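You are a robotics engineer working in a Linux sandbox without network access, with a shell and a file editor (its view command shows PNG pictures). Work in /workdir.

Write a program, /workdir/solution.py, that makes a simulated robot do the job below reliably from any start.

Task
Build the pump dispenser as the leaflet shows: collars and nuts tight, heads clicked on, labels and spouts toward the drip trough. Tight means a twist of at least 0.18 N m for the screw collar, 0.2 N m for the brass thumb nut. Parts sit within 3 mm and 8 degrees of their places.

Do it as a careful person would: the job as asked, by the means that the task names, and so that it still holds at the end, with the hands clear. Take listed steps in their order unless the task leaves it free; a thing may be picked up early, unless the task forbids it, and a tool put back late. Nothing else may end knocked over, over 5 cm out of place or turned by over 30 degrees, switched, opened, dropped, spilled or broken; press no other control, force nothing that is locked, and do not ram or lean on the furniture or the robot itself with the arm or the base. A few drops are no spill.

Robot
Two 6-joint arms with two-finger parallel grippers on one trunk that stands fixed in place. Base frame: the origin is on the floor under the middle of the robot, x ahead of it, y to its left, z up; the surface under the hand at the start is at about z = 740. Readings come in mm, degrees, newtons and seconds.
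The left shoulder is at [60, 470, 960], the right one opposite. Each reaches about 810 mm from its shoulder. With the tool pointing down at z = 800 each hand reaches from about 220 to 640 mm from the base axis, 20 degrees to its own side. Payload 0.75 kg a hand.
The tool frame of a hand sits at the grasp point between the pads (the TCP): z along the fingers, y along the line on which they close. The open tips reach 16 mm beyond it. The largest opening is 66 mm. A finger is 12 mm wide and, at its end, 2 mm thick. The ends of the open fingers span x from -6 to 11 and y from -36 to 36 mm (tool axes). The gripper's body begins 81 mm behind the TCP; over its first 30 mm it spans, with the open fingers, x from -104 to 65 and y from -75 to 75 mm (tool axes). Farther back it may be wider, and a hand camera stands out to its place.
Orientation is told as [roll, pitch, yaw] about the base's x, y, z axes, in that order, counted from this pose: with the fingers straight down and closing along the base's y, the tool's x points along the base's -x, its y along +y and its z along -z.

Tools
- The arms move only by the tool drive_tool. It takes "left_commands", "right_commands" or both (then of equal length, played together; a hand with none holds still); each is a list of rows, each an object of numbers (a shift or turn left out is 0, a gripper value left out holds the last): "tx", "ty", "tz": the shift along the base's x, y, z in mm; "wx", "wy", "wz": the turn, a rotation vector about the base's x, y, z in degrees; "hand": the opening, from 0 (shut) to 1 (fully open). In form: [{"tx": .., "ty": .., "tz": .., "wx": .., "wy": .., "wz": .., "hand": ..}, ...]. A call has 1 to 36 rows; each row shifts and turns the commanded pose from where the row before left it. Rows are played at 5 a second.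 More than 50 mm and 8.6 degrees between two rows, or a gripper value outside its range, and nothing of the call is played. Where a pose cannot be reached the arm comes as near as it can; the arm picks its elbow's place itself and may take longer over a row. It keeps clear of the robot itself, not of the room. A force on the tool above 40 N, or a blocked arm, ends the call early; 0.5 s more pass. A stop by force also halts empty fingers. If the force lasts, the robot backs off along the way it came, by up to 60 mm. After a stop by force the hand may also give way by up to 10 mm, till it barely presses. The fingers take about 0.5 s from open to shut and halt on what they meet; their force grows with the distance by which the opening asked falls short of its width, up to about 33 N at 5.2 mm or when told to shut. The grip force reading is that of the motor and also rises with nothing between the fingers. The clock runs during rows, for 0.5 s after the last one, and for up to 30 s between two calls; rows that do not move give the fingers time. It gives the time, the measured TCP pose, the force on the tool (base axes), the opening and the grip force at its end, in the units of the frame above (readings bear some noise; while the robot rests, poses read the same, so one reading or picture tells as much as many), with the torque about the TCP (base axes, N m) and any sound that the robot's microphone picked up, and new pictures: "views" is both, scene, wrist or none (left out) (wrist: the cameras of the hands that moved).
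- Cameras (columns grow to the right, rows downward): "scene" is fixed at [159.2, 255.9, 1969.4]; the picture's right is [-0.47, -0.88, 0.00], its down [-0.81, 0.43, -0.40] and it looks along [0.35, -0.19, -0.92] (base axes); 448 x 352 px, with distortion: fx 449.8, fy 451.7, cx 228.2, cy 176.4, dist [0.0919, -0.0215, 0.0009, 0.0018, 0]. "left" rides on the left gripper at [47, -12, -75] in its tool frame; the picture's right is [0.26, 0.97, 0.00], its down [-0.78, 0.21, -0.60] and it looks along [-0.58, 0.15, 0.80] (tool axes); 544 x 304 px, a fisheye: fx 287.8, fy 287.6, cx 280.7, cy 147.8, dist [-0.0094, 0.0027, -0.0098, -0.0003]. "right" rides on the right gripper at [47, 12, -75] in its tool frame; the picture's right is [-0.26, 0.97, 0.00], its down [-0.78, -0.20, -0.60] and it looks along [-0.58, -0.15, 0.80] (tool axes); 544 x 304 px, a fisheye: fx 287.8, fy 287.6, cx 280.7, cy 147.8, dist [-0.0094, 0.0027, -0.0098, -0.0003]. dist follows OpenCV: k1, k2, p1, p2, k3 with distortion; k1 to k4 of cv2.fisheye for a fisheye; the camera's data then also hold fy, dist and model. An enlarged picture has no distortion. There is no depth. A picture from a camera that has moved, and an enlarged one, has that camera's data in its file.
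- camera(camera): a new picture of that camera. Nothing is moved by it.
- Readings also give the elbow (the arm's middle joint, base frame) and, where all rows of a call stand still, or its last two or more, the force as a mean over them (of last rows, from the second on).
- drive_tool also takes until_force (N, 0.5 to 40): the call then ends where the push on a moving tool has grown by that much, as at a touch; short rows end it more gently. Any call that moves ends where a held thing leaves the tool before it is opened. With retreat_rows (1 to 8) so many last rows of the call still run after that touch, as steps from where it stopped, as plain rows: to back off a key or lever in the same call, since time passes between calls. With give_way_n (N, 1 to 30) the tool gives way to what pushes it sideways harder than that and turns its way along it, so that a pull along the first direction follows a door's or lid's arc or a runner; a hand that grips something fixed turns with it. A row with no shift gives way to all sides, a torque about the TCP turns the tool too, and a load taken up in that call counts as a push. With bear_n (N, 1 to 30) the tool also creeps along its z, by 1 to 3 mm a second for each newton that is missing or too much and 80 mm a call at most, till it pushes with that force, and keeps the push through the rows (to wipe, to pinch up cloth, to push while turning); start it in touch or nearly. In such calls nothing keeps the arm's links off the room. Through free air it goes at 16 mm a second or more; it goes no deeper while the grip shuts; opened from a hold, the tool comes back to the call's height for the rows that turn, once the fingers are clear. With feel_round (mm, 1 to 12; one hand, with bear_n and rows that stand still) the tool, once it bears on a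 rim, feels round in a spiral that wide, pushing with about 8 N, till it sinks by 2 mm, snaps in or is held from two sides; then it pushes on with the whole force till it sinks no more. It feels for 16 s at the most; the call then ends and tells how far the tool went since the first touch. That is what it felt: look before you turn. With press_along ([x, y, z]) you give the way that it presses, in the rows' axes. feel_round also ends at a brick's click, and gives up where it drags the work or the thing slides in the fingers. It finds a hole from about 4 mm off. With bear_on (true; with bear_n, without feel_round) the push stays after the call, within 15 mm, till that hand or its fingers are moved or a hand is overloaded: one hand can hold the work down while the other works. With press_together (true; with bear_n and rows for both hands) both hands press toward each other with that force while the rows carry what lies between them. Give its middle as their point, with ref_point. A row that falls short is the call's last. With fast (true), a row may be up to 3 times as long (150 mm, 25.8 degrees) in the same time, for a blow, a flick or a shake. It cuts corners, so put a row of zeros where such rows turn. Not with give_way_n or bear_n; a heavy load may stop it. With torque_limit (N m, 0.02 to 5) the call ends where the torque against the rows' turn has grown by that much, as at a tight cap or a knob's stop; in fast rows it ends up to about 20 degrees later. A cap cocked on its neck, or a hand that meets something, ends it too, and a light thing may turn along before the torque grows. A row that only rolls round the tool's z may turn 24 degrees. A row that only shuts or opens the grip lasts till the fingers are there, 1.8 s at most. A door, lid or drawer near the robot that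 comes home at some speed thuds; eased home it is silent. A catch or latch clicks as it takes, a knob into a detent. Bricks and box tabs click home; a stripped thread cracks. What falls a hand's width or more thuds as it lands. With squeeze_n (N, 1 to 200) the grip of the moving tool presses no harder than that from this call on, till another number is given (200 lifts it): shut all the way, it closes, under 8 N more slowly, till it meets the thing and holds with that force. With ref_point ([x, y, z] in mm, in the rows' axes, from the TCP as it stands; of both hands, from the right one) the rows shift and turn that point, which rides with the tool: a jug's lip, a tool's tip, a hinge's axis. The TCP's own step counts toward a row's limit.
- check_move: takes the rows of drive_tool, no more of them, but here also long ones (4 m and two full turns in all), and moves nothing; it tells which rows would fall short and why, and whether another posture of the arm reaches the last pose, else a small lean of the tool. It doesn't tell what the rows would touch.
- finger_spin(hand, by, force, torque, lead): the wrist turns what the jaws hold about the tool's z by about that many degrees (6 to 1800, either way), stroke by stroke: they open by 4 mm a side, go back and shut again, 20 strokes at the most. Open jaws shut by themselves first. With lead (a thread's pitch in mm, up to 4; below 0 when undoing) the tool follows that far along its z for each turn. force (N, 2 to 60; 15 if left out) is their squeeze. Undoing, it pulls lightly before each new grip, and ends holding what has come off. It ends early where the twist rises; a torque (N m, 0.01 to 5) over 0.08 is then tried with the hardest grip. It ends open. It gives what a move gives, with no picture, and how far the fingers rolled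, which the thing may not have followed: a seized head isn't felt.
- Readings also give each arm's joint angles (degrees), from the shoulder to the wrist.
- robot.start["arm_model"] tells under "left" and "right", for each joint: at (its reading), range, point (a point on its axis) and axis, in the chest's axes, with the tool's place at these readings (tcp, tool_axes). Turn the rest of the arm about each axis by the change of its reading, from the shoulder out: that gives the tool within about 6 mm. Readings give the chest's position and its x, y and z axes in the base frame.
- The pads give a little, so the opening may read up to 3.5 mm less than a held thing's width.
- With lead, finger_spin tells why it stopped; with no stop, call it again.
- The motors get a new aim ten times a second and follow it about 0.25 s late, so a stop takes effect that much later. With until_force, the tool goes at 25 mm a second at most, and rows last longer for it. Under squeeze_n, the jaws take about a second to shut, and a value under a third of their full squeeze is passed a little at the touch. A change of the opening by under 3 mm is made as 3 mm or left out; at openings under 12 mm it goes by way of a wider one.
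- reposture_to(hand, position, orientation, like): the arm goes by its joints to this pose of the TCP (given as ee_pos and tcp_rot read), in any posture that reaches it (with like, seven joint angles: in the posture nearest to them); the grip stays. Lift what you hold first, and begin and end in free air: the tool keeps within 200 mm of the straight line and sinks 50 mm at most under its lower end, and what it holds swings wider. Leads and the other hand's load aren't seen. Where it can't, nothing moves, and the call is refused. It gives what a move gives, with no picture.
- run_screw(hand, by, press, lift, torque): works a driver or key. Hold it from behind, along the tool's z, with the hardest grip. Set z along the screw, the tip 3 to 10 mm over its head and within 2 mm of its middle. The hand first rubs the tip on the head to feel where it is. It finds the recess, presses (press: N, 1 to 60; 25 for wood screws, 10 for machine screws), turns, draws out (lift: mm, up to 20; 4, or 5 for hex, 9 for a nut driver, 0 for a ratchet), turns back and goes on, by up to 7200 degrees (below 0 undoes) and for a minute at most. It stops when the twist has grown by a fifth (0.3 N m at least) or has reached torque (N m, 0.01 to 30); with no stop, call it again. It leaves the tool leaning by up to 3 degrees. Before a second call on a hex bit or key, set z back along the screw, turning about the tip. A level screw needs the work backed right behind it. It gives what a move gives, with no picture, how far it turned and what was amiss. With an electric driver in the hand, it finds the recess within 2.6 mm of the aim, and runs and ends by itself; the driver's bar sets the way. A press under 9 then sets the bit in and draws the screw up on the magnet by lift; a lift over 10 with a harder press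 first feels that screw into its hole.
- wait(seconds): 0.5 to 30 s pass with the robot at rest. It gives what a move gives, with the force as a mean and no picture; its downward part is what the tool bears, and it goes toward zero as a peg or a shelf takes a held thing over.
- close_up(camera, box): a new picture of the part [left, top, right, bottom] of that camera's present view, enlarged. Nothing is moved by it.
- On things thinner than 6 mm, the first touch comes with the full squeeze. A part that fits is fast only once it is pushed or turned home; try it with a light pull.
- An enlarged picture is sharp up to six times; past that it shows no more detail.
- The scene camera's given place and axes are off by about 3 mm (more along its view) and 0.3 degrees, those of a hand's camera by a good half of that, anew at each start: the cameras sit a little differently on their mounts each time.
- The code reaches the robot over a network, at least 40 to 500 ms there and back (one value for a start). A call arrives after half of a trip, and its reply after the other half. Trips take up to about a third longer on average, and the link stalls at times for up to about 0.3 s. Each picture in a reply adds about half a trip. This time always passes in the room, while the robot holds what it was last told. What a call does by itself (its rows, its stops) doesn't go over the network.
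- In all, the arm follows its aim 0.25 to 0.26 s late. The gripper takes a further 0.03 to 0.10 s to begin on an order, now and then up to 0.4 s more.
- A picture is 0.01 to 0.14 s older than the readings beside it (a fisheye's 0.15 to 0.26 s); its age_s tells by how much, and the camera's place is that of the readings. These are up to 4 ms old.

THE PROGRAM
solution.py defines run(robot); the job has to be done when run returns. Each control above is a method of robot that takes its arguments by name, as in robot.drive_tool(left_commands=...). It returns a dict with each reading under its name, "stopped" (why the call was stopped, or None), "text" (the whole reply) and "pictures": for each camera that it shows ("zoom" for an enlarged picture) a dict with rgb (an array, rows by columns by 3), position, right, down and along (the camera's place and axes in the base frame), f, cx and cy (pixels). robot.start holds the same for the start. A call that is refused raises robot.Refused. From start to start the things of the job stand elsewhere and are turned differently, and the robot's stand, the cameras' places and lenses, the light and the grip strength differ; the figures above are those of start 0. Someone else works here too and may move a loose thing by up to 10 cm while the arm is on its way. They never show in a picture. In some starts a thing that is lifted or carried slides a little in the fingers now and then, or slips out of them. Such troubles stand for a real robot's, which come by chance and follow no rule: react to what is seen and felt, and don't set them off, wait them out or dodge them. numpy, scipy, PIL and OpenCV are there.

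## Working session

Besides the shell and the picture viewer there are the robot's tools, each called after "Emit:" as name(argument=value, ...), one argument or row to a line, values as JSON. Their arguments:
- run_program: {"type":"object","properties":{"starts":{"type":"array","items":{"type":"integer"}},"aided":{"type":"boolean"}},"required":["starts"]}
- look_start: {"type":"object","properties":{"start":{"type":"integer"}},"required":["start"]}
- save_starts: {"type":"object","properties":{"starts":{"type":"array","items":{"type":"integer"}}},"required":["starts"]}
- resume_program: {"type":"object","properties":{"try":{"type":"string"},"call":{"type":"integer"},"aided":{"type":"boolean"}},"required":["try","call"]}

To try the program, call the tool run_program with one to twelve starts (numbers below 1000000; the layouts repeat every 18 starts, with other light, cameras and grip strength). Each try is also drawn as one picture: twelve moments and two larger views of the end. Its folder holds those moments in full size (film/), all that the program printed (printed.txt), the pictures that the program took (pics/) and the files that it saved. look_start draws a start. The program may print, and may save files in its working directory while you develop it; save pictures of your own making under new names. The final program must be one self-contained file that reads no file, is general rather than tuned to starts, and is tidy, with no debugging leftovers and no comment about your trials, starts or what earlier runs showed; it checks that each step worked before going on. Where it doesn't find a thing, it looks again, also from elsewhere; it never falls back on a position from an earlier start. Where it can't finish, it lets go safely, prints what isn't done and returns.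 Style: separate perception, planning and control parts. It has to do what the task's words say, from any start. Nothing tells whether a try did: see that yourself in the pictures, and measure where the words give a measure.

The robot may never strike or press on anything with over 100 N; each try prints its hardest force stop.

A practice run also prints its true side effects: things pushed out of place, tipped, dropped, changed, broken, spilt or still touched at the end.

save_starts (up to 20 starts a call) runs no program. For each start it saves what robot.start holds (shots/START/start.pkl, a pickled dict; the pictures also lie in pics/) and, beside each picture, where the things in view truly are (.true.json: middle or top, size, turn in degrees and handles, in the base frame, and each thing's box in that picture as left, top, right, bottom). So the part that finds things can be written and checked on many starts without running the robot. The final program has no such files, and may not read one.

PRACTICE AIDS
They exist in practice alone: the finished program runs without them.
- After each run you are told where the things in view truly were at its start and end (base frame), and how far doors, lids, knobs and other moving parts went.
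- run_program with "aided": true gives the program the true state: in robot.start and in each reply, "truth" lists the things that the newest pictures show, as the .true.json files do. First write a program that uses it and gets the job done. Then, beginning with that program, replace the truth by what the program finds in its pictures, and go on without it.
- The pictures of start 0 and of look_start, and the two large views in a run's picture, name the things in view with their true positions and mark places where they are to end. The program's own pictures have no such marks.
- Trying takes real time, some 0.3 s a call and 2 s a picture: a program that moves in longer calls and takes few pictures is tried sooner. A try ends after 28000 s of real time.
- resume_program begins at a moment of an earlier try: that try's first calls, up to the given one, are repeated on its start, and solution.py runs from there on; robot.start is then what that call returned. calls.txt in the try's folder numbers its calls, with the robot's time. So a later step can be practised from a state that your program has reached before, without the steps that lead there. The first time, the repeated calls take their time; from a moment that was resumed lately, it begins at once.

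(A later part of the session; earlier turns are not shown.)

```bash
cd /workdir && cat src/h_robot.py src/i_fasten.py
```

```text
# ======================================================================================
# Control: finding and handling the parts
# ======================================================================================

class Robot:
    """The two arms and their cameras."""

    def __init__(self, robot):
        self.robot, self.world = robot, World(robot.start)
        self.arms = {side: Arm(robot, self.world, side) for side in SIDES}

    def use(self, side):
        """Gives one arm, once the other is out of its way."""
        for other in self.arms.values():
            if other.side != side and other.hand.joints[0] > -10:
                other.rest()
        return self.arms[side]

    def clear_view(self, area):
        """Swings each arm aside until it hides as little as it can of an area from the scene camera."""
        sight = Sight(self.world, self.world.overview, self.world.scene)
        pixels = sight.project(table_grid(20, area))
        for side, arm in self.arms.items():
            hidden = {swing: sight.view.pick(sight.cover(arm_hulls(side, Arm.REST + (swing, 0, 0, 0, 0, 0), 66)), pixels).sum()
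                      for swing in (0, -40, -75)}
            arm.rest(min(hidden, key=hidden.get))

    def survey(self, area):
        """An enlarged view of an area from the scene camera."""
        self.clear_view(area)
        overview, tiles = self.world.overview, []
        counts = np.ceil((area[1] - area[0]) / 305).astype(int)
        for cell in np.ndindex(*counts):
            middle = area[0] + (np.add(cell, 0.5) / counts) * (area[1] - area[0])
            point = apply(inverse(overview.pose), (*middle, TABLE_Z + 30))
            radius = np.max((area[1] - area[0]) / counts) / 2 + 54
            half = radius * overview.focal / point[2] * overview.size / overview.size[1]
            corner = np.clip(overview.project(point) - half, 0, np.maximum(overview.size - 2 * half, 0))
            box = np.r_[corner, np.minimum(corner + 2 * half, overview.size)].astype(int).tolist()
            tiles.append(View(self.robot.close_up(camera="scene", box=box)["pictures"]["zoom"]))
        return Sight(self.world, stitched(tiles), self.world.scene)

    def peer_at(self, point, *wanted, side=None, azimuth=None):
        """Looks at a point with a hand camera; None if no arm gets there."""
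        sides = [side] if side else sorted(SIDES, key=lambda side: reach_to(side, point))
        plan = plan_look([self.world.hands[side] for side in sides], point, azimuth)
        if not plan:
            return None
        arm = self.use(plan[0].side)
        arm.travel(plan[1], None if arm.hand.held else FULL_OPENING)
        return arm.look(*wanted)

    def read_label(self, flask):
        """Looks at a flask's faces until it is clear which bears the label, and spins its model to suit."""
        faces = sorted((0, 90, 180, 270), key=lambda face: abs(wrap(yaw_of(flask.pose) + face)))
        for face in list(faces):
            pose = spun(flask.pose, face)
            sight = face in faces and self.peer_at(apply(pose, LABEL), flask, azimuth=yaw_of(pose))
            if sight:
                self.insist_on(flask, sight)
                faces = ([face for face in faces if sight.printed(flask, face)]
                         or [face for face in faces if sight.printed(flask, face) is None])
            if len(faces) == 1:
                self.world.hand_over(flask, flask.parent, faces[0])
                return
        raise Setback(f"the label of the {flask.kind.name} cannot be made out")

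    @staticmethod
    def insist_on(thing, sight):
        if not sight.confirms(thing):
            thing.lost, thing.root.lost = True, not sight.confirms(thing.root)
            raise Setback(f"the {thing.kind.name} is not where it was")

    def sights_of(self, *areas):
        """Yields (view, area): the scene camera's of each area, then the hands', beginning with what was hidden."""
        for area in areas:
            sight = self.survey(area).track()
            yield sight, area
        grid = table_grid(20, area)
        hidden, middle = grid[~sight.view.shows(sight.project(grid))], np.mean(areas[0], axis=0)
        spots = table_grid(200, area + [(90,), (-10,)])
        for spot in sorted(spots, key=lambda spot: np.linalg.norm(spot[:2] - middle) - 5 * len(nearby(hidden, spot, 130))):
            sight = self.peer_at(spot)
            if sight:
                yield sight, area

    def locate(self, things):
        """Looks for things as they are laid out until all are found."""
        return any(all([sight.find(thing, area) for thing in things if thing.lost])
                   for sight, area in self.sights_of(TABLE_AREA))

    def search_for(self, thing):
        """Looks for a thing that has been moved or has fallen, from near to far."""
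        for sight, area in self.sights_of(around(thing.position, 150), TABLE_TOP):
            if sight.recall(thing):
                return True
            if sight.find(thing, area, tumbled=True):
                if thing.kind.shape.radius < 40:
                    close, thing.lost = around(thing.position, 30), True
                    self.survey(close).find(thing, close, tumbled=True)
                    thing.lost = False
                return True
        return False

    def grasp(self, carry):
        arm, thing, handle = self.use(carry.hand.side), carry.thing, carry.handle
        planned, opening = thing.position, grasp_width(handle, thing.pose @ carry.grip)

        def tool(back):
            if np.linalg.norm(thing.position - planned) > 20:
                raise Setback(f"the {thing.kind.name} has moved")
            return above_table(thing.pose @ carry.grip, opening) @ pose_of(-back * UP)

        thing.handle, clear = handle, way_out(tool(0), thing)
        arm.travel(tool(clear + 25), handle.approach)
        self.insist_on(thing, arm.look(thing))
        arm.go(tool(clear + 4))
        self.insist_on(thing, arm.align(lambda: tool(clear + 4), [thing], (opening - handle.width) / 7))
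        arm.go(tool(0), 15, opening)
        arm.align(lambda: tool(0), [thing], 1.5, 2)
        arm.set_opening(0)
        if abs(arm.hand.opening - handle.width + 1.5) > 4:
            arm.hand.failures.append(arm.hand.true_joints)
            arm.set_opening(handle.approach)
            arm.go(tool(clear + 25))
            self.world.loosen(thing, 5 * ON_TABLE)
            raise Setback(f"the fingers missed the {thing.kind.name}")
        arm.give.unsettle(0.1)
        return arm

    def pick(self, carry):
        arm, thing = self.grasp(carry), carry.thing
        arm.hand.held, thing.fitted, thing.haunts = thing, False, [(thing.parent, thing.local)]
        self.world.hand_over(thing, arm.hand)
        pads = arm.hand.pose @ pose_of(PAD)
        if thing.kind is BAR and arm.hand.opening < BAR_WEB:
            roll = roll_of(arm.hand.pose) * unit(np.cross(pads[:3, 1], UP))
            thing.local = inverse(arm.hand.pose) @ twist_about(thing.grip_point, np.r_[0, 0, 0, roll]) @ thing.pose
        self.world.loosen(thing, (0.7, 2, 0.5, 1.5, 1.5, 2), pads)
        miss = np.r_[(pads[:3, 3] - thing.grip_point), 0, 0, 0]
        across = np.r_[pads[:3, 1], 0, 0, 0] / (2 if thing.handle in thing.kind.handles[1:] else 0.3)
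        self.world.measure(thing, arm.hand, thing.grip_point, np.outer(across, across), across * (across @ miss))
        arm.go(shifted(arm.hand.pose, thing.kind.lift * UP))
        return arm

    def release(self, arm, thing):
        """Opens the fingers a little and backs off a thing."""
        arm.set_opening(thing.handle.release)
        arm.go(arm.hand.pose @ pose_of(-(way_out(arm.hand.pose, thing) + 15) * UP))
        self.world.loosen(thing, (1, 1, 2, 1.5, 1.5, 2))

    def set_down(self, arm, spots):
        """Puts the held thing on the first of some spots that the hand gets to."""
        thing = arm.hand.held
        goals = (easiest_goal(self.world, arm.hand, spot, 30) for spot in spots)
        goal = next((goal for goal in goals if goal is not None), None)
        if goal is None:
            raise Setback(f"there is nowhere to put the {thing.kind.name}")

        def tool(height):
            pose = resting(thing.kind, levelled(goal @ inverse(thing.local)) @ thing.local) @ inverse(thing.local)
            return shifted(above_table(pose, thing.handle.release), height * UP)

        arm.travel(tool(18))
        arm.look(thing)
        arm.go(tool(-1), 8, push=TOUCH)
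        self.world.hand_over(thing, None)
        arm.hand.held = None
        self.release(arm, thing)
        settled = resting(thing.kind, thing.pose)
        if tilt_of(settled) < 45:
            settled = upright(*thing.position[:2], yaw=yaw_of(thing.pose))
        self.world.loosen(thing, np.array([1, 1, 5, 5, 5, 0.5]) * (1 + abs(tilt_of(thing.pose) - tilt_of(settled)) / 6))
        self.world.constrain(thing, None, settled, 100 * ON_TABLE + rocking(settled))
        thing.lost = not arm.look(thing).confirms(thing)

    def shift(self, thing, keep_clear=NO_POINTS):
        """Moves a thing to a free spot near the builder; False if there is no way."""
        plan = plan_shift(self.world, thing, keep_clear)
        if plan:
            self.set_down(self.pick(plan[0]), plan[1:])
        return bool(plan)

    def insert(self, arm, place):
        """Lowers the held part into a place. Where it lands on a rim, it is lifted and tried a little aside."""
        thing, world = arm.hand.held, self.world
        wanted, grip = [thing, place.stand, place.host], thing.local
        goal = easiest_goal(world, arm.hand, place.pose, place.rims[0] + 12)
        if goal is None:
            raise Setback(f"the {thing.kind.name} cannot be put in as it is held")
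        spin, hover = yaw_of(goal) - yaw_of(place.pose), max(place.rims[0] + 15, 45)

        def tool(height, aside=(0, 0)):
            if np.linalg.norm(twist_between(grip, thing.local)[3:]) > 12:
                raise Setback(f"the {thing.kind.name} has turned in the fingers")
            return shifted(spun(place.pose, spin), (*aside, height)) @ inverse(thing.local)

        def sinks(aim, below):
            arm.go(aim, 6, push=TOUCH)
            return place.miss(thing)[2] < below

        def get_past(rim):
            misses = []
            while len(misses) < 18:
                aside = next_aim(misses)
                arm.go(tool(rim + 4, aside), 15, push=TOUCH)
                arm.align(lambda: tool(rim + 4, aside), wanted, 1.0, 3)
                misses.append(place.miss(thing)[:2])
                if sinks(tool(max(rim - 8, -2), aside), rim - 2.5):
                    if rim > place.rims[-1] or rim < place.proud + 10 or sinks(tool(-2.5, aside), 5):
                        return
                arm.allow_for_slip()
            raise Setback(f"the {thing.kind.name} does not go in")

        wrist = arm.hand.readings_for(tool(0))[5]
        spin += WRIST_TURN - wrist if thing.kind.thread else 0
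        thing.haunts.append((place.host, inverse(place.host.pose) @ shifted(place.pose, place.proud * UP)))
        crosswise = 90 * np.sign(wrist) if thing.kind is BAR else 0     # lengthwise, the bar hides the stand
        arm.travel(spun(tool(hover), crosswise))
        self.insist_on(place.stand, arm.look(*wanted))
        if crosswise:
            arm.go(tool(hover), 45)
        for rim in place.rims:
            get_past(rim)
        world.hand_over(thing, place.host)
        arm.hand.held, place.thing, place.wound, place.fast = None, thing, 0.0, False
        world.loosen(thing, (1, 1, 1, 1, 1, 1))
        world.constrain(thing, place.host, spun(place.pose, spin), (0.6, 0.6, 100, 1, 1, 100))

    def drag(self, stand, drag):
        arm = self.use(drag.hand.side)
        arm.travel(stand.pose @ drag.hook @ pose_of(-55 * UP), 0)
        arm.align(lambda: stand.pose @ drag.hook @ pose_of(-55 * UP), [stand], 4, 3)
        arm.go(stand.pose @ drag.hook, 15)
        start = arm.hand.pose
        slack = 20 * unit(drag.shift)
        arm.go(shifted(start, drag.shift + slack), 12, push=6 * unit(drag.shift) - 6 * UP)
        moved = (arm.hand.position - start[:3, 3]) * (1, 1, 0) - slack
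        arm.go(shifted(start, moved), push=TOUCH)
        arm.go(arm.hand.pose @ pose_of(-55 * UP))
        self.world.put(stand, None, shifted(stand.pose, moved), (8, 8, 0.15, 0.15, 0.15, 8))
        stand.lost = not arm.look(stand).confirms(stand)


# ======================================================================================
# Control: fastening a part that the fingers hold in its place
# ======================================================================================

class Screwing:
    """Runs a collar or nut down its thread with a light grip, and tightens it with a hard one."""

    FRICTION = 0.11     # N m of the twist's reading that the wrist takes itself
    RESERVE = 0.11      # N m beyond what counts as tight

    def __init__(self, arm, place):
        self.arm, self.hand, self.place = arm, arm.hand, place
        self.thing, self.kind = place.thing, place.kind

    def posture(self, wrist):
        tool = pose_of((*self.place.pose[:2, 3], self.thing.grip_point[2] + PAD[2]), TOOL_DOWN)
        return np.r_[self.hand.readings_for(tool)[:5], wrist]

    def askew(self):
        """Whether the wrist is off the thread's axis, as after the part has slid in the fingers."""
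        square = tool_pose(self.arm.side, self.posture(self.hand.joints[5]))
        return np.linalg.norm(twist_between(self.hand.reading, square) * (1, 1, 0.7, 1, 1, 0)) > 4.5

    def turn(self, angle):
        self.place.wound += angle
        sink = np.clip(self.place.miss(self.thing)[2], 0, angle / 360 * self.kind.thread)
        self.thing.local = shifted(self.thing.local, -sink * UP)
        self.arm.follow([self.posture(self.hand.joints[5] - angle)], push=-1.5 * UP)

    def ease_off(self):
        """Lets go of all strain. If the hand has strayed, it has dragged the stand along."""
        self.arm.bear_down()
        stray = (apply(self.hand.pose, PAD) - self.thing.grip_point) * (1, 1, 0)
        self.arm.world.loosen(self.place.stand, (0.5 + np.linalg.norm(stray) / 2) * np.array([1, 1, 0, 0, 0, 0.4]))
        self.arm.world.constrain(self.thing, self.hand, shifted(self.thing.pose, stray), (2.5, 2.5, 100, 100, 100, 100))

    def wind_back(self):
        arm, place = self.arm, self.place
        self.ease_off()
        arm.set_opening(self.thing.handle.release)
        arm.follow([self.posture(self.hand.joints[5]), self.posture(WRIST_TURN)])
        arm.world.loosen(self.thing, (0, 0, 1, 0, 0, 0))
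        arm.world.loosen(place.host, 0.4 * ON_TABLE)
        arm.look(self.thing, place.host, place.stand)
        centred = self.posture(WRIST_TURN)
        if np.linalg.norm(tool_pose(arm.side, centred)[:2, 3] - self.hand.reading[:2, 3]) > 1:
            arm.follow([centred])

    def free_angle(self):
        """How far it surely still turns freely, by the turns made and by how high it is seen to stand."""
        by_count = 360 * self.place.proud / self.kind.thread - self.place.wound - 30
        return max(by_count, 360 * (self.place.miss(self.thing)[2] - 1.2) / self.kind.thread)

    def run_down(self):
        for _ in range(10):
            if self.hand.joints[5] < 0 or self.askew():
                self.wind_back()
            if self.free_angle() < 45:
                return
            self.arm.set_opening(0, squeeze=9)
            self.turn(min(self.free_angle(), self.hand.joints[5] + WRIST_TURN))

    def tighten(self):
        """Turns on in small steps until it is tight or the pads slip, and gives the greatest twist."""
        self.arm.set_opening(0)
        twists = [0.0]
        while (twists[-1] < self.kind.tight + self.RESERVE and np.sum(np.greater(twists, 0.13)) < 5
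               and self.hand.joints[5] > 15 - WRIST_TURN):
            self.turn(6 if twists[-1] > 0.13 else 15)
            twists.append(self.hand.twist - self.FRICTION)
        return max(twists)

    def run(self):
        self.run_down()
        peaks = [self.tighten()]
        while peaks[-1] < self.kind.tight + self.RESERVE and len(peaks) < 6:
            self.wind_back()
            peaks.append(self.tighten())
        self.ease_off()
        return max(peaks) > self.kind.tight


def rub_in(arm, place):
    """Slides a part to and fro under light pressure, so that an edge that lies on a rail drops off it."""
    middle = shifted(arm.hand.pose, -place.miss(place.thing)[:3])
    strokes = [(-7, 0), (7, 0), (0, 0), (0, -8), (0, 8), (0, 0)] @ place.pose[:3, :2].T
    arm.follow([arm.hand.readings_for(shifted(middle, stroke)) for stroke in strokes], 3, push=-3 * UP)
    arm.bear_down()
    arm.world.put(place.thing, place.host, place.thing.local, (2, 2, 3, 1.5, 4, 1))


def snaps_on(arm):
    """Presses down ever harder until a snap is heard."""
    for force in (14, 21, 28, 35, 42, 48):
        if "snap" in arm.heard or arm.hand.push > 32:
            break
        arm.bear_down(force)
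    arm.bear_down()
    return "snap" in arm.heard


def press_with_fingertips(arm, head):
    """Presses on a head from above, for when it slips in the grip before it snaps."""
    def tool(height):
        tips = (*head.position[:2], head.skin[:, 2].max() + height)
        return shifted(arm.hand.pose, tips - apply(arm.hand.pose, (4, 0, TIP_Z)))

    arm.go(tool(8), opening=3)
    arm.align(lambda: tool(8), [head], 1.0)
    arm.go(tool(-2), 6, push=TOUCH)
    snapped = snaps_on(arm)
    arm.go(tool(25), opening=head.handle.approach)
    arm.world.loosen(head, (1, 1, 4, 1, 1, 3))
    return snapped
```

```bash
cd /workdir && cat src/j_job.py dev/x7.py dev/foot.py
```

```text
# ======================================================================================
# The job
# ======================================================================================

class Job(Robot):
    LAID_OUT = (STAND, SHAMPOO, BODY_WASH, RACK, BAR, CONDITIONER, TROUGH) + 3 * (HEAD,) + 3 * (COLLAR,) + 2 * (NUT,)

    def __init__(self, robot):
        super().__init__(robot)
        self.leaflet, self.cradle = Thing(self.world, LEAFLET), Thing(self.world, CRADLE)
        self.laid_out = [Thing(self.world, kind) for kind in self.LAID_OUT]
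        self.tubes = [Thing(self.world, TUBE) for _ in SLEEVE_YS]
        self.stand, self.rack, self.bar = (self.laid_out[self.LAID_OUT.index(kind)] for kind in (STAND, RACK, BAR))
        self.builder = self.arms[BUILDER]
        self.places = leaflet_places(self.stand)

    def take_stock(self):
        """Finds all things, and calibrates each hand against them."""
        world = self.world
        for arm in self.arms.values():
            arm.get_in_step()
        self.clear_view(TABLE_AREA)
        if self.leaflet.lost:
            overview = Sight(world, View(self.robot.camera(camera="scene")["pictures"]["scene"]), world.scene)
            overview.find(self.leaflet, TABLE_AREA + [(300, 0), (150, 0)])
        if not self.locate(self.laid_out):
            raise Setback("not found: " + ", ".join(thing.kind.name for thing in self.laid_out if thing.lost))
        world.put(self.cradle, None, shifted(self.bar.pose, -CRADLE_TOP * UP), 3 * ON_TABLE)
        for tube, y in zip(self.tubes, SLEEVE_YS):
            world.put(tube, self.rack, pose_of((0, y, SLEEVE_TOP)), (1.5, 1.5, 0.3, 0.5, 0.5, 0.1))
        for side, thing in (("right", self.bar), ("left", self.stand)):
            sight = self.peer_at(thing.position + (-60, 0, 0), thing, side=side)
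            (sight or self.arms[side].sight()).calibrate()

    def bring_stand(self, leeway=-4.0):
        """Clears the way and drags the stand until the builder reaches all of it."""
        for _ in range(20):
            if beyond_reach(self.stand.pose) < leeway:
                return
            legs = stand_route(self.world, self.stand)
            drag = legs and plan_drag(self.world, self.stand, legs[0])
            if not drag:
                break
            rooms = drag_room(self.stand, drag, legs)
            blocking = in_the_way(self.world, self.stand, *rooms)
            if not blocking:
                self.drag(self.stand, drag)
            elif not any(self.shift(thing, np.vstack(rooms)) for thing in blocking):
                break
            self.recover()
        raise Setback("the stand cannot be brought into reach")

    def plan_fit(self, place, thing):
        return plan_carry(self.world, self.builder.hand, thing, place.pose, place.rims[0] + 12, True)

    def fetch(self, place):
        """Has the builder pick up a part for a place, after those out of its reach or fallen were set up for it."""
        parts = [place.thing] if place.thing else [thing for thing in self.world.all(place.kind) if not thing.fitted]
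        for thing in 5 * parts:
            if self.plan_fit(place, thing).cost == np.inf and self.shift(thing):
                self.recover()
        if place.kind in FLASKS:
            self.read_label(parts[0])
        carry = min((self.plan_fit(place, thing) for thing in parts), key=lambda carry: carry.cost)
        if carry.cost == np.inf:
            raise Setback(f"no {place.kind.name} can be taken to its place")
        self.pick(carry)

    def take_hold(self, place):
        """Grips a part that is in its place already, and turns it to face the right way."""
        carry = self.plan_fit(place, place.thing)
        if carry.cost == np.inf:
            raise Setback(f"the {place.kind.name} cannot be gripped in its place")
        arm = self.grasp(carry)
        back = twist_about(place.thing.position, place.miss(place.thing) * (0, 0, 0, 0, 0, -1))
        arm.go(back @ arm.hand.pose, push=TOUCH)
        place.thing.local = spun(place.thing.local, yaw_of(back))

    def fit(self, place):
        """One part of the leaflet. After a setback, it goes on from where the part has got to."""
        self.bring_stand(leeway=12)
        thing = place.thing = next(filter(place.bears, self.world.all(place.kind)), None)
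        if not (thing and place.seats(thing) and (place.fast or not place.proud)):
            self.builder.heard = ""
            if thing and place.proud and place.holds(thing):
                self.take_hold(place)
            else:
                self.fetch(place)
                self.insert(self.builder, place)
            self.fasten(place)
        self.check(place)

    def fasten(self, place):
        """Screws or presses the gripped part home, if it needs that, and lets go of it."""
        arm, thing = self.builder, place.thing
        thing.fitted = True
        try:
            if place.proud and not place.fast:
                place.fast = Screwing(arm, place).run() if place.kind.thread else snaps_on(arm)
            if place.kind is TROUGH:
                rub_in(arm, place)
        finally:
            self.release(arm, thing)
            self.world.loosen(self.stand, 0.5 * ON_TABLE)
        if place.kind is HEAD:
            self.world.loosen(thing, (0, 0, 5, 0, 0, 0))
            if not place.fast and arm.look(thing, self.stand).confirms(thing):
                place.fast = press_with_fingertips(arm, thing)

    def check(self, place):
        """Sees that a part sits right: from where the hand is, or else from elsewhere."""
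        thing = place.thing
        if not (self.builder.look(thing, self.stand).confirms(thing) and place.seats(thing)):
            self.world.loosen(thing, (2, 2, 3, 3, 3, 4))
            sight = self.peer_at(thing.grip_point, thing, self.stand, azimuth=yaw_of(self.stand.pose))
            thing.lost = not (sight and sight.confirms(thing))
            self.recover()
        if place.kind in FLASKS and place.holds(thing):
            self.read_label(thing)
        if not place.seats(thing):
            raise Setback(f"the {place.kind.name} does not sit right")
        if place.kind.thread and not place.fast:
            raise Setback(f"the {place.kind.name} does not get tight")
        place.done = thing.fitted = True

    def inspect(self):
        """A last look from the front; a head that has been turned since it was fitted is turned back."""
        heads = [place for place in self.places if place.kind is HEAD]
        for place in heads:
            self.world.loosen(place.thing, (0, 0, 0, 0, 0, 6))
        self.peer_at(heads[1].thing.position, *(place.thing for place in heads), azimuth=yaw_of(self.stand.pose))
        for place in heads:
            place.done = place.seats(place.thing)
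            if not place.done:
                self.fit(place)

    def put_away(self, arm):
        """Frees a hand: a tube goes back into the rack, anything else onto the table."""
        thing = arm.hand.held
        if thing.kind is TUBE:
            self.insert(arm, free_sleeve(self.world, self.rack))
            self.release(arm, thing)
        else:
            self.set_down(arm, itertools.islice(free_spots(self.world, arm.hand, thing), 20))

    def recover(self):
        """Finds what has been lost, and frees the hands."""
        for thing in 2 * (self.laid_out + self.tubes):
            if thing.lost and not self.search_for(thing):
                raise Setback(f"the {thing.kind.name} cannot be found")
        for arm in self.arms.values():
            if arm.hand.held:
                self.put_away(arm)

    def steps(self):
        fits = [functools.partial(self.fit, place) for place in self.places]
        return [self.take_stock, self.bring_stand, *fits, self.inspect]

    def attempt(self, step, tries=7):
        """Does a step, trying again after each setback."""
        for left in reversed(range(tries)):
            try:
                if step != self.take_stock:
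                    self.recover()
                return step()
            except Setback as setback:
                if not left:
                    raise
                print(f"Trying again, as {setback}.")

    def wind_up(self):
        """Lets go of what is held, takes the hands clear and tells what is left undone."""
        for arm in self.arms.values():
            with contextlib.suppress(Setback):
                if arm.hand.held:
                    self.put_away(arm)
            with contextlib.suppress(Setback):
                arm.rest()
        undone = [place.kind.name for place in self.places if not place.done]
        print("Not done: " + ", ".join(undone) + "." if undone else "The dispenser is built.")


def run(robot):
    job = Job(robot)
    try:
        for step in job.steps():
            job.attempt(step)
    except Setback as setback:
        print(f"Giving up, as {setback}.")
    finally:
        job.wind_up()
_rub = rub_in
def _T():
    T = {t['name']: t for t in _L['truth']}; a, b = T['drip trough'], T['dispenser stand']
    return apply(inverse(upright(*b['centre'][:2], yaw=b['yaw'] + 90)), a['centre'])[:2] - (SEAT_X, 0), a['foot_top_z'], a['tilt'], b['centre'][:2]
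def _ins(s, arm, p):
    global next_aim, rub_in
    for off, rub in (((0, 0), 0), ((-2.5, 0), 1), ((0, 3), 1), ((0, -3), 1), ((-2.5, 3), 1), ((2.5, -3), 1), ((0, -3), 0), ((0, 3), 0), ((-2.5, 0), 0), ((0, 0), 1)):
        next_aim = lambda m: np.array(off); rub_in = _rub if rub else lambda *a: 0
        p.rims = (9,); t = arm.hand.held
        s.insert(arm, p); p.rims = (5,); arm.go(shifted(arm.hand.pose, (-2 - _off(p, t)[2]) * UP), 6, push=TOUCH); log('RES in ', off, rub, _off(p, t), *_T())
        s.fasten(p); arm.look(t, s.stand); log('RES out', _off(p, t), *_T())
        s.world.loosen(t, (2, 2, 3, 3, 3, 4)); s.peer_at(t.grip_point, t, s.stand, azimuth=yaw_of(s.stand.pose)); log('RES side', _off(p, t))
        s.fetch(p)
Job._ins = _ins

# ---------------------------------------------------------------- development harness
import pickle, time, os, traceback
np.set_printoptions(suppress=True, linewidth=200, precision=1)
_L = dict(n=0, t=0, job=None, step=0, truth=None)
os.makedirs('ov', exist_ok=True); os.makedirs('ck', exist_ok=True)
def log(*a):
    with open('log.txt', 'a') as f: print(f"{_L['n']:4d} {_L['t']:5.0f}", *a, file=f)
def short(t): return t.kind.name.split()[0 if t.kind in FLASKS else -1][:5]
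class _Proxy:
    def __init__(s, r): s._r = r; s.start = r.start; s.Refused = r.Refused
    def __getattr__(s, name):
        def f(**k):
            try: r = getattr(s._r, name)(**k)
            except s.Refused as e: log('REFUSED', name, e); raise
            _L['n'] += 1; _L['t'] = r.get('time', _L['t']); _L['last'] = r if 'time' in r else _L.get('last')
            if r.get('truth'): _L['truth'] = r['truth']
            with open('replies.pkl', 'ab') as o: pickle.dump((_L['n'], name, k, {a: b for a, b in r.items() if a != 'pictures'}), o)
            extra = [l for l in r['text'].split('\n') if l and not l.startswith(('left_', 'right_', 'time', 'chest', 'left joints', 'right joints', 'stops so', 'truth'))]
            if extra and name not in ('camera', 'close_up'): log('  >', name, {a: b for a, b in k.items() if 'comm' not in a and name != 'reposture_to'} or '', ' | '.join(extra)[:330])
            return r
        return f
_G = {k: v for k, v in globals().items() if isinstance(v, Kind) or isinstance(v, type) and v.__module__ == Kind.__module__}
class _P(pickle.Pickler):
    def persistent_id(s, o):
        if isinstance(o, _Proxy): return 'robot'
        if isinstance(o, (Kind, type)): return next((k for k, v in _G.items() if v is o), None)
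def checkpoint(name, *args):
    with open(f"ck/{_L['n']}.pkl", 'wb') as f: _P(f).dump((_L['job'], _L['step'], name, args))
def hook(cls, name, before=None, after=None):
    old = getattr(cls, name, None)
    if old is None: return
    def new(s, *a, **k):
        x = before(s, *a, **k) if before else None
        r = old(s, *a, **k)
        if after: after(s, r, x, *a, **k)
        return r
    setattr(cls, name, new)
def _overlay(sight, s=2):
    v = sight.view; im = cv2.resize(v.rgb[..., ::-1], None, fx=s, fy=s, interpolation=cv2.INTER_CUBIC)
    for t, q in sight.quality.items():
        if t.lost: continue
        seen = outline(v, sight.camera.pose, [t.body], sight.screens(t))
        for p in seen.pixels: cv2.circle(im, tuple(np.round(((p + .5) * s - .5) * 16).astype(int)), 12, (0, 255, 0) if q > .5 else (0, 0, 255), -1, cv2.LINE_AA, 4)
    cv2.imwrite(f"ov/{_L['n']:03d}.jpg", im)
def _pre(s, *w):
    ov, s.world.overview = s.world.overview, None; lab, s.view.lab = s.view.lab, None
    with open(f"ck/s{_L['n']}.pkl", 'wb') as f: _P(f).dump((s, w))
    s.world.overview, s.view.lab = ov, lab
    return time.process_time(), {t: inverse(s.camera.pose) @ t.pose for t in w}
def _post(s, r, x, *w):
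    o = ''
    for t in dict.fromkeys(w):
        d = twist_between(s.camera.pose @ x[1][t], t.pose)
        o += f" {short(t)} {s.quality.get(t, -1):.2f} d{np.linalg.norm(d[:3]):.1f}/{np.linalg.norm(d[3:]):.1f}"
    log(f'  look {time.process_time() - x[0]:.1f}s', o, '|', ' '.join(f'{short(t)[:3]}{q * 100:.0f}' for t, q in s.quality.items() if t not in w)); _overlay(s)
hook(Sight, 'track', _pre, _post)
hook(Sight, 'find', None, lambda s, r, x, t, *a, **k: (log('  find', short(t), r and f'{s.quality[t]:.2f}', t.position.round(), round(yaw_of(t.pose)), round(tilt_of(t.pose))) if _L['step'] or not r else 0, _overlay(s, 1)))
hook(Sight, 'recall', None, lambda s, r, x, t: log('  recall', short(t), r, round(s.quality.get(t, -1), 2)) if t in s.quality else 0)
hook(Sight, 'calibrate', lambda s: s.camera.local, lambda s, r, x: log('  mount', twist_between(x, s.camera.local)))
def _went(s, r, x, postures, pace=45, opening=None, push=None, **k):
    free = push is None
    e = twist_between(tool_pose(s.side, postures[-1]), tool_pose(s.side, s.hand.joints)); d = np.linalg.norm(s.hand.position - x)
    log(f"  move {s.side[0]} {d:.0f}{'' if free else ' touch'} err", e, '' if free else _L['last'][s.side + '_ft_force'], '' if free else f'tw {s.hand.twist:.2f}')
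hook(Arm, 'follow', lambda s, *a, **k: s.hand.position, _went)
hook(Arm, 'set_opening', None, lambda s, r, x, o, *a, **k: log('  opening', o, *a, s.hand.opening, _L['last'][s.side + '_gripper_force']))
hook(Robot, 'pick', lambda s, c: log('PICK', c.hand.side, short(c.thing), c.thing.position.round(), f'cost {c.cost:.1f} tilt {180 - tilt_of(c.grip):.0f}'))
hook(Robot, 'set_down', lambda s, a, p: a.hand.held, lambda s, r, x, a, p: log('SETDOWN', x.position[:2], 'LOST' if x.lost else ''))
hook(Robot, 'drag', lambda s, st, d: log('DRAG', d.hand.side, st.position, round(yaw_of(st.pose)), d.shift, f'tilt {180 - tilt_of(d.hook):.0f} y {d.hook[1, 3]:.0f}'), lambda s, r, x, st, d: log('  stand', st.position, round(yaw_of(st.pose)), round(beyond_reach(st.pose))))
hook(Setback, '__init__', lambda s, *a: log('SETBACK', *a))
def _off(place, thing): return place.miss(thing)
hook(Place, 'miss', None, lambda s, r, x, t: log('  miss', r, _tr(s)) if traceback.extract_stack()[-3].name != '_off' else 0)
hook(Robot, 'insert', lambda s, a, p: (log('INSERT', short(p), 'ck'), checkpoint('_ins', a, p)))
Job._ins = lambda s, a, p: (s.insert(a, p), s.fasten(p), s.check(p))
Job._fin = lambda s, p: (s.fasten(p), s.check(p))
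Job.parts = property(lambda s: s.laid_out + s.tubes)
hook(Job, 'fasten', lambda s, p: (log('FINISH', short(p), 'ck', _off(p, p.thing)[:3]), checkpoint('_fin', p)))
hook(Job, 'recover', lambda s: (log('RECOVER ck', [short(t) for t in s.parts if t.lost]), checkpoint(None)) if any(t.lost or t.parent in s.world.hands.values() for t in s.parts) else 0)
hook(Robot, 'read_label', lambda s, f: yaw_of(f.pose), lambda s, r, x, f: log('  label', short(f), round(x), '->', round(yaw_of(f.pose))))
def _fatal(s, *a):
    if 'cannot be found' in a[0] or 'not found' in a[0]: raise RuntimeError(a[0])
hook(Setback, '__init__', None, lambda s, r, x, *a: _fatal(s, *a))
def _tr(place):
    c = [t for t in _L['truth'] or [] if place.kind.name in t['name'] and np.linalg.norm(t['centre'][:2] - place.pose[:2, 3]) < 35]
    return f"T {c[0]['foot_top_z'][0]:.0f} y{c[0]['yaw']:.0f} t{c[0]['tilt']:.0f}" if c else ''
def _truth(place):
    T = {}
    for t in _L['truth'] or []: T.setdefault(t['name'], []).append(t)
    st = T.get('dispenser stand')
    if st:
        P = inverse(upright(*st[0]['centre'][:2], yaw=st[0]['yaw'] + 90))
        for n in T:
            if place.kind.name in n: log('  truth', [(apply(P, t['centre'])[:2].round(1).tolist(), t['foot_top_z'], round(wrap(t['yaw'] - st[0]['yaw']))) for t in T[n] if np.linalg.norm(apply(P, t['centre'])[:2]) < 125])
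def migrate(world, run):
    if int(run[:3]) > 26: return
    st = [t for t in world.things if t.kind is STAND][0]; st.local = st.local @ pose_of((3, 0, 0))
    for t in world.things:
        if t.parent is st: t.local = pose_of((-3, 0, 0)) @ t.local
        if t.handle and not hasattr(t.handle, 'release'): t.handle = t.kind.handles[0]
def run(robot):
    robot = _Proxy(robot); name = None
    if CFG.get('resume'):
        class U(pickle.Unpickler):
            def persistent_load(s, k): return robot if k == 'robot' else _G[k]
        job, first, name, args = U(open(CFG['resume'], 'rb')).load(); _L['n'] = CFG['call']; _L['last'] = robot.start
        migrate(job.world, CFG['resume'].split('/')[3])
        for t in job.world.things:
            if t.handle: t.handle = min(t.kind.handles, key=lambda h: np.abs(np.subtract(h.point, t.handle.point)).sum())
        for p, q in zip(job.places, leaflet_places(job.stand)): p.offset, p.rims, p.proud = q.offset, q.rims, q.proud
        log('resumed; drift', [np.abs(np.delete(robot.start[h + '_joint angles'], 2) - job.world.hands[h].joints).max().round(2) for h in SIDES]); job.world.read(robot.start)
    else: job, first = Job(robot), 0
    _L['job'] = job
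    try:
        for i, step in enumerate(job.steps()):
            if i < first or i in CFG.get('skip', ()): continue
            _L['step'] = i; log('STEP', i, 'ck'); checkpoint(None)
            if i > CFG.get('until', 99): break
            if name and i == first:
                try: getattr(job, name)(*args); step = None
                except Setback:
                    if CFG.get('strict'): raise
            if step: job.attempt(step) if hasattr(job, 'attempt') and not CFG.get('strict') else step()
            if 2 <= i < 2 + len(job.places): p = job.places[i - 2]; log('DONE', short(p), _off(p, p.thing)); _truth(p)
    except Exception as e:
        log(traceback.format_exc()[-700:] if not isinstance(e, Setback) else 'GAVE UP'); print('FAILED', repr(e))
    if hasattr(job, 'wind_up') and 'until' not in CFG: job.wind_up()
    log('END', *[f'{h.side} {h.calibration}' for h in job.world.hands.values()])
```

```bash
cd /workdir && cat dev/ed.py dev/lib.py dev/fk dev/fake.py dev/mk.py; nproc; cat runs/027*/log.txt | cut -c1-170 | head -70
```

```text
def sub(f,a,b):
    f='/workdir/src/'+f if '/' not in f else f
    import glob; f=glob.glob(f+'*')[0]
    s=open(f).read(); assert s.count(a)==1,(f,s.count(a),a); open(f,'w').write(s.replace(a,b))
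def between(f,a,b,new):
    import glob; f=glob.glob('/workdir/src/'+f+'*')[0]
    s=open(f).read(); assert s.count(a)==1,(f,s.count(a),a); i=s.index(a); j=s.index(b,i+1) if b else len(s); open(f,'w').write(s[:i]+new+s[j:])
import sys,json,glob,pickle,time,os
for _f in sorted(glob.glob('/workdir/src/[a-y]_*.py')): exec(compile(open(_f).read(),_f,'exec'))
sys.path.insert(0,'/workdir/dev'); from montage import montage
np.set_printoptions(suppress=True,linewidth=200,precision=2)
def load(f):
    d=json.load(open(f.replace('.png','.json'))); d['rgb']=cv2.imread(f)[...,::-1]; return View(d)
def overlay(sight,s=1,things=None):
    v=sight.view; im=cv2.resize(v.rgb[...,::-1],None,fx=s,fy=s,interpolation=cv2.INTER_CUBIC)
    h=cv2.resize(v.hidden.astype(np.uint8),im.shape[1::-1])>0; im[h,0]=np.minimum(im[h,0].astype(int)+50,255)
    for t in things or sight.world.all():
        seen=outline(v,sight.camera.pose,[t.body],sight.screens(t)); q=sight.quality.get(t)
        c=(255,255,0) if q is None else (0,255,0) if q>.5 else (0,0,255)
        for p in seen.pixels: cv2.circle(im,tuple(np.round(((p+.5)*s-.5)*16).astype(int)),8,c,-1,cv2.LINE_AA,4)
    return im
def truth(s):
    th={}
    for c in ('scene','left','right'):
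        for t in json.load(open(f'/workdir/shots/{s%18}/pics/000_{c}.true.json'))['things']: th[(t['name'],tuple(t['centre']))]=t
    out=[]
    for t in th.values():
        P=upright(*t['centre'][:2],t['foot_top_z'][0],t['yaw']+90)
        if 'head' in t['name']: P=P@pose_of((18.5,0,0))
        out.append((t['name'],P))
    return out

_G = {k: v for k, v in globals().items() if isinstance(v, Kind) or isinstance(v, type) and v.__module__ == Kind.__module__}
class _U(pickle.Unpickler):
    def persistent_load(s, k): return None if k == 'robot' else _G[k]
def rundir(run): return sorted(glob.glob(f'/workdir/runs/{run}*'))[-1]
def migrate(world, run):
    if int(run[:3]) > 26: return
    st = [t for t in world.things if t.kind is STAND][0]; st.local = st.local @ pose_of((3, 0, 0))
    for t in world.things:
        if t.parent is st: t.local = pose_of((-3, 0, 0)) @ t.local
        if t.handle and not hasattr(t.handle, 'release'): t.handle = t.kind.handles[0]
def sight_at(run, n):
    s, w = _U(open(f'{rundir(run)}/ck/s{n}.pkl', 'rb')).load(); migrate(s.world, run)
    s.view.lab = cv2.GaussianBlur(cv2.cvtColor(s.view.rgb.astype(np.float32) / 255, cv2.COLOR_RGB2Lab), (0, 0), 0.7)
    return s, w
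def sight_numbers(run): return sorted(int(f.split('/s')[-1][:-4]) for f in glob.glob(rundir(run) + '/ck/s*.pkl'))
def replies(run):
    R = {}
    with open(rundir(run) + '/replies.pkl', 'rb') as f:
        while True:
            try: x = pickle.load(f); R[x[0]] = x[3]
            except EOFError: return R
def topview(world, im=None, col=None):
    im = np.full((330, 640, 3), 255, np.uint8) if im is None else im
    P = lambda p: (int((650 - p[1]) / 2), int((850 - p[0]) / 2))
    for h in SIDES:
        for r in (540, 700): cv2.circle(im, P(shoulder(h)), r // 2, (200, 220, 200), 1)
    cv2.rectangle(im, P(TABLE_AREA[0]), P(TABLE_AREA[1]), (180, 180, 180))
    for t in world.all():
        for p in t.skin: cv2.circle(im, P(p), 0, col or {SHAMPOO: (0, 120, 255), BODY_WASH: (0, 150, 0), NUT: (0, 180, 220), STAND: (200, 0, 0), BAR: (0, 0, 200)}.get(t.kind, (0, 0, 0)), 1)
    return im
def replay(run, a, b, each):
    """re-tracks the recorded pictures from checkpoint a to call b"""
    job, first, name, args = _U(open(f'{rundir(run)}/ck/{a}.pkl', 'rb')).load(); R = replies(run); ns = set(sight_numbers(run)); migrate(job.world, run)
    for p, q in zip(job.places, leaflet_places(job.stand)): p.offset, p.rims, p.proud = q.offset, q.rims, q.proud
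    for n in range(a + 1, b + 1):
        if n in ns:
            s, w = sight_at(run, n); w = [job.world.things[s.world.things.index(t)] for t in w]
            s2 = Sight(job.world, s.view, job.world.frames[s.world.frames.index(s.camera)]); each(n, s2, w, job, args)
        elif 'left_ee_pos' in R[n]: job.world.read(R[n])
#!/bin/bash
# planning test on all layouts, brief output
cd /workdir; export OMP_NUM_THREADS=1; (python dev/fake.py 0 1 2 3 4 5 6 7 8 > /tmp/f1.txt 2>&1 & python dev/fake.py 9 10 11 12 13 14 15 16 17 > /tmp/f2.txt 2>&1; wait)
cat /tmp/f1.txt /tmp/f2.txt | tr -d '\n' | sed "s/==/\n/g" | sed "s/  */ /g; s/ t0)/)/g; s/[LR]:[a-z]*([0-2]\.[0-9]\( t[12].\)\?)//g; s/ [>o]//g; s/'stand [0-9.]*',\?//g; s/! \[ *\]//g; s/L:tube([23]\.. t..)//g; s/L:trou(5..)//; s/! \['stand -2.4'\]//; s/calls.*//; s/  */ /g" | cut -c1-400
# kinematic stand-in for the robot: tests planning and paths with perfect knowledge
exec(open('/workdir/dev/lib.py').read())
import traceback
class Fake:
    class Refused(Exception): pass
    def __init__(s,n):
        s.start=pickle.load(open(f'/workdir/shots/{n%18}/start.pkl','rb')); s.t=0; s.calls=0
        s.q={h:np.delete(s.start[h+'_joint angles'],2) for h in SIDES}; s.cmd={h:tool_pose(h,s.q[h]) for h in SIDES}; s.w={h:66. for h in SIDES}; s.g=Give(); s.notes=[]
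    def reply(s):
        r=dict(stopped=None,text='',time=s.t); s.calls+=1
        for h in SIDES:
            P=tool_pose(h,s.q[h]); r[h+'_ee_pos']=P[:3,3]; r[h+'_tcp_rot']=Rotation.from_matrix(P[:3,:3]@TOOL_DOWN).as_euler('xyz',degrees=True); r[h+'_width']=s.w[h]; r[h+'_torque']=r[h+'_ft_force']=np.zeros(3); r[h+'_joint angles']=np.insert(s.q[h],2,0)
        return r
    def step(s,h):
        a=joints_for(h,s.cmd[h])
        if a[2]<13 or a[1]>70 or abs(a[5])>175 or a[4]<8 or a[4]>126: s.notes.append(f'LIMIT {a.round()}')
        a=a+s.g.expected(gravity_load(h,s.q[h]),np.zeros(6)); s.q[h]=np.clip(s.q[h],a-s.g.terms[:,2],a+s.g.terms[:,2])
    def drive_tool(s,**k):
        for h in SIDES:
            rows=k.get(h+'_commands')
            if not rows: continue
            s.t+=len(rows)*.2+.7; w=s.job.world; hand=w.hands[h]; worst=(99,)
            skins=[(t,t.skin) for t in w.all() if t is not hand.held]
            for r in rows:
                tw=np.array([r.get(x,0) for x in Arm.ROW_KEYS]); assert np.linalg.norm(tw[:3])<50 and np.linalg.norm(tw[3:])<(25.8 if k.get('fast') else 8.6)
                s.cmd[h]=twist_about(s.cmd[h][:3,3],tw)@s.cmd[h]; s.step(h); P=tool_pose(h,s.q[h])
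                if 'hand' in r:
                    near=[t for t in w.all() if t.handle and np.linalg.norm(t.grip_point-apply(P,PAD))<8]
                    s.w[h]=max(r['hand']*66,near[0].handle.width-1 if near else 0)
                for t,sk in skins:
                    if np.linalg.norm(t.position-P[:3,3])<450 and (not t.handle or np.linalg.norm(t.grip_point-apply(P,PAD))>25) and not(t.kind is STAND and s.w[h]<1):
                        worst=min(worst,(round(clearance(P,s.w[h],sk),1),t.kind.name))
            if worst[0]<4: s.notes.append(f'{worst[1]} {worst[0]}')
        return s.reply()
    def reposture_to(s,hand,position,orientation,like):
        s.cmd[hand]=pose_of(position,Rotation.from_euler('xyz',orientation,degrees=True).as_matrix()@TOOL_DOWN); s.step(hand); s.t+=1.2; return s.reply()
    def camera(s,camera): return s.start
class Stub:
    def confirms(s,t): return True
    def calibrate(s): pass
    def printed(s,f,face): return abs(wrap(yaw_of(f.pose)+face))<45
    def track(s,*a,**k): return s
Arm.sight=lambda s:Stub()
def trace(cls,name,f):
    old=getattr(cls,name)
    def new(s,*a,**k):
        print(' ',f(s,*a),end='')
        try: return old(s,*a,**k)
        finally:
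            if s.robot.notes: print(' !',list(dict.fromkeys(s.robot.notes))[:3],end=''); s.robot.notes.clear()
    setattr(cls,name,new)
trace(Robot,'pick',lambda s,c:f'{c.hand.side[0].upper()}:{c.thing.kind.name.split()[0 if c.thing.kind in FLASKS else -1][:4]}({c.cost:.1f} t{180-tilt_of(c.grip):.0f})')
trace(Robot,'set_down',lambda s,a,p:'>')
trace(Robot,'drag',lambda s,st,d:f'DRAG {d.hand.side} c{d.cost:.1f} y{d.hook[1,3]:.0f} t{180-tilt_of(d.hook):.0f} {d.shift[:2].round()}')
trace(Robot,'insert',lambda s,*a:'')
trace(Robot,'peer_at',lambda s,*a:'o')
Screwing.run=lambda s:(s.turn(0),setattr(s.thing,'local',shifted(s.thing.local,-s.place.miss(s.thing)[2]*UP)),s.wind_back(),s.turn(320),True)[-1]
def snaps_on(arm):
    h=min(arm.world.all(HEAD),key=lambda t:np.linalg.norm(t.position-arm.hand.position)); h.local=shifted(h.local,-2.5*UP); return True
def main(n):
    found=pickle.load(open(f'/workdir/keep/s{18+n%18}/found.pkl','rb'))
    if n%18==13: found+=[('screw collar',upright(333,-133)),('screw collar',upright(340,-281)),('thumb nut',upright(400,-380))]
    def find(sight,t,area=None):
        i=[a for a,_ in found].index(t.kind.name); r.job.world.put(t,None,found.pop(i)[1],np.ones(6)*.1); return True
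    Sight.find=find; Robot.locate=lambda s,things,area=None:all([find(None,t) for t in things])
    r=Fake(n); r.job=j=Job(r); t0=time.time(); print('==',n,end='')
    for h in j.world.hands.values(): j.world.covariance[h.joint_block,h.joint_block]*=1e-6
    try:
        for i,st in enumerate(j.steps()):
            st()
            if i==0: im=topview(j.world,col=(200,200,200))
    except Setback as e: print(' SETBACK',e)
    cv2.imwrite(f'/tmp/top{n}.png',topview(j.world,im)); globals()['J']=j
    print(f'\n   sim {r.t:.0f}s calls {r.calls} cpu {time.time()-t0:.0f}s')
if __name__=='__main__':
    for n in map(int,sys.argv[1:]): main(n)
# mk.py final | mk.py [resume=folder:call] [until=n] [skip=a,b] [strict=1] [extra=file]
import sys,glob
src=''.join(open(f).read() for f in sorted(glob.glob('/workdir/src/*.py')))
if sys.argv[1:]==['final']: open('/workdir/solution.py','w').write(src.rstrip()+'\n'); sys.exit()
c=dict(a.split('=') for a in sys.argv[1:]); extra=open(c.pop('extra')).read() if 'extra' in c else ''
if 'resume' in c: f,n=c['resume'].split(':'); c['resume']=glob.glob(f'/workdir/runs/{f}*')[0]+f'/ck/{n}.pkl'; c['call']=int(n); open(c['resume'])
if 'until' in c: c['until']=int(c['until'])
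if 'skip' in c: c['skip']=[int(x) for x in c['skip'].split(',')]
s=src+f'CFG={c!r}\n'+open('/workdir/dev/foot.py').read()+extra; compile(s,'s','exec'); open('/workdir/solution.py','w').write(s)
2
 115     0 resumed; drift [np.float64(0.05), np.float64(0.04)]
 115     0 STEP 2 ck
 115     0 INSERT troug ck
 116   207   move l 120 err [-0.1 -0.3 -0.2  0.   0.2 -0.3]  
 117   207   look 0.5s  troug 0.91 d0.5/0.3 stand 0.81 d1.8/0.3 | col92
 118   210   move l 32 touch err [-0.1  0.3  0.5 -0.1 -0.1  0.2] [1.4, -0.3, 2.2] tw -0.13
 119   210   look 0.1s  troug 0.92 d0.1/0.1 stand 0.81 d0.2/0.3 | 
 119   210   miss [-0.1  0.2 13.3 -0.2 -0.3  0.2] T 763 y-98 t0
 120   212   move l 8 touch err [-1.1  0.4  4.1 -0.   0.2  0.1] [-6.3, 4.9, 8.6] tw 0.07
 120   212   miss [-1.3  0.3  5.1 -0.   0.2  0.1] T 755 y-98 t0
 121   214   move l 2 touch err [ 0.4 -0.7  5.  -0.1 -0.   0.1] [-3.3, 3.4, 12.2] tw 0.10
 121   214 RES in  (0, 0) 0 [-0.3  0.1  5.  -0.   0.1  0.1] [ 0.8 -1.2] [750.0, 775.0] 2 [386.0, 158.0]
 121   214 FINISH troug ck [-0.3  0.1  5. ]
 122   216   opening 39 39.0 0.0
 123   218   move l 19 err [-0.5  1.1 -1.1 -0.1 -0.   0. ]  
 124   218   look 0.5s  troug 0.91 d4.0/0.8 stand 0.83 d0.2/0.2 | 
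 124   218 RES out [0.1 0.3 0.8 0.1 0.6 0.1] [ 1.8 -1.1] [750.0, 768.0] 0 [386.0, 158.0]
 125   222   move l 177 err [ 0.8 -0.3  2.9 -0.2  0.   0.2]  
 126   223   move l 4 err [-0.4 -1.1 -1.1  0.3  0.1 -0.2]  
 127   223   look 1.0s  troug 0.88 d3.0/6.9 stand 0.75 d1.9/0.3 | rac81 bod88 con80 lea97 tub71 tub62 col90
 127   223 RES side [-1.3 -0.3 -1.1  1.   7.7  0.2]
 127   223 PICK left troug [350. 164. 749.] cost 12.5 tilt 0
 128   227   move l 114 err [-0.4  0.7 -1.2 -0.   0.2  0. ]  
 129   229   move l 120 err [-0.7  0.2 -0.8  0.   0.2  0. ]  
 130   229   look 0.7s  troug 0.85 d1.6/0.4 | sta82 col84
 131   232   move l 16 err [ 2.7  0.5  2.6 -0.2 -0.4  0.1]  
 132   232   look 0.1s  troug 0.85 d0.2/0.5 | sta82 col85
 133   234   move l 3 err [ 2.5  0.3 -0.1 -0.1 -0.6 -0.1]  
 134   234   look 0.1s  troug 0.85 d0.1/0.5 | sta82 col85
 135   236   move l 0 err [ 2.6  0.3 -0.  -0.1 -0.3  0.1]  
 136   236   look 0.1s  troug 0.86 d0.2/0.4 | sta82 col86
 137   237   move l 0 err [ 2.5  0.3 -0.3 -0.1 -0.3  0.2]  
 138   237   look 0.1s  troug 0.87 d0.1/0.4 | sta82 col86
 139   239   move l 8 err [ 4.7  0.2  2.8 -0.4 -0.7  0.1]  
 140   239   look 0.1s  troug 0.87 d0.2/0.4 | sta80 col84
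 141   241   move l 2 err [ 4.5  0.   1.  -0.4 -0.6  0.3]  
 142   241   look 0.1s  troug 0.87 d0.2/0.4 | sta78 col83
 143   247   opening 0 46.2 30.6
 144   248   opening 55 55.2 0.2
 145   250   move l 30 err [-4.5 -1.3 -1.6  0.3  0.1 -0.1]  
 145   250 SETBACK the fingers missed the drip trough
 145   250 GAVE UP
 145   250 END left [-0.6 -0.1  0.3  0.2  1.2  0.   0.   0.4 -1.  -0.3  1.1  0. ] right [ 0.5 -0.1 -0.   0.1 -1.  -1.4  0.  -0.2 -0.1  0.  -0.2  0. ]
```

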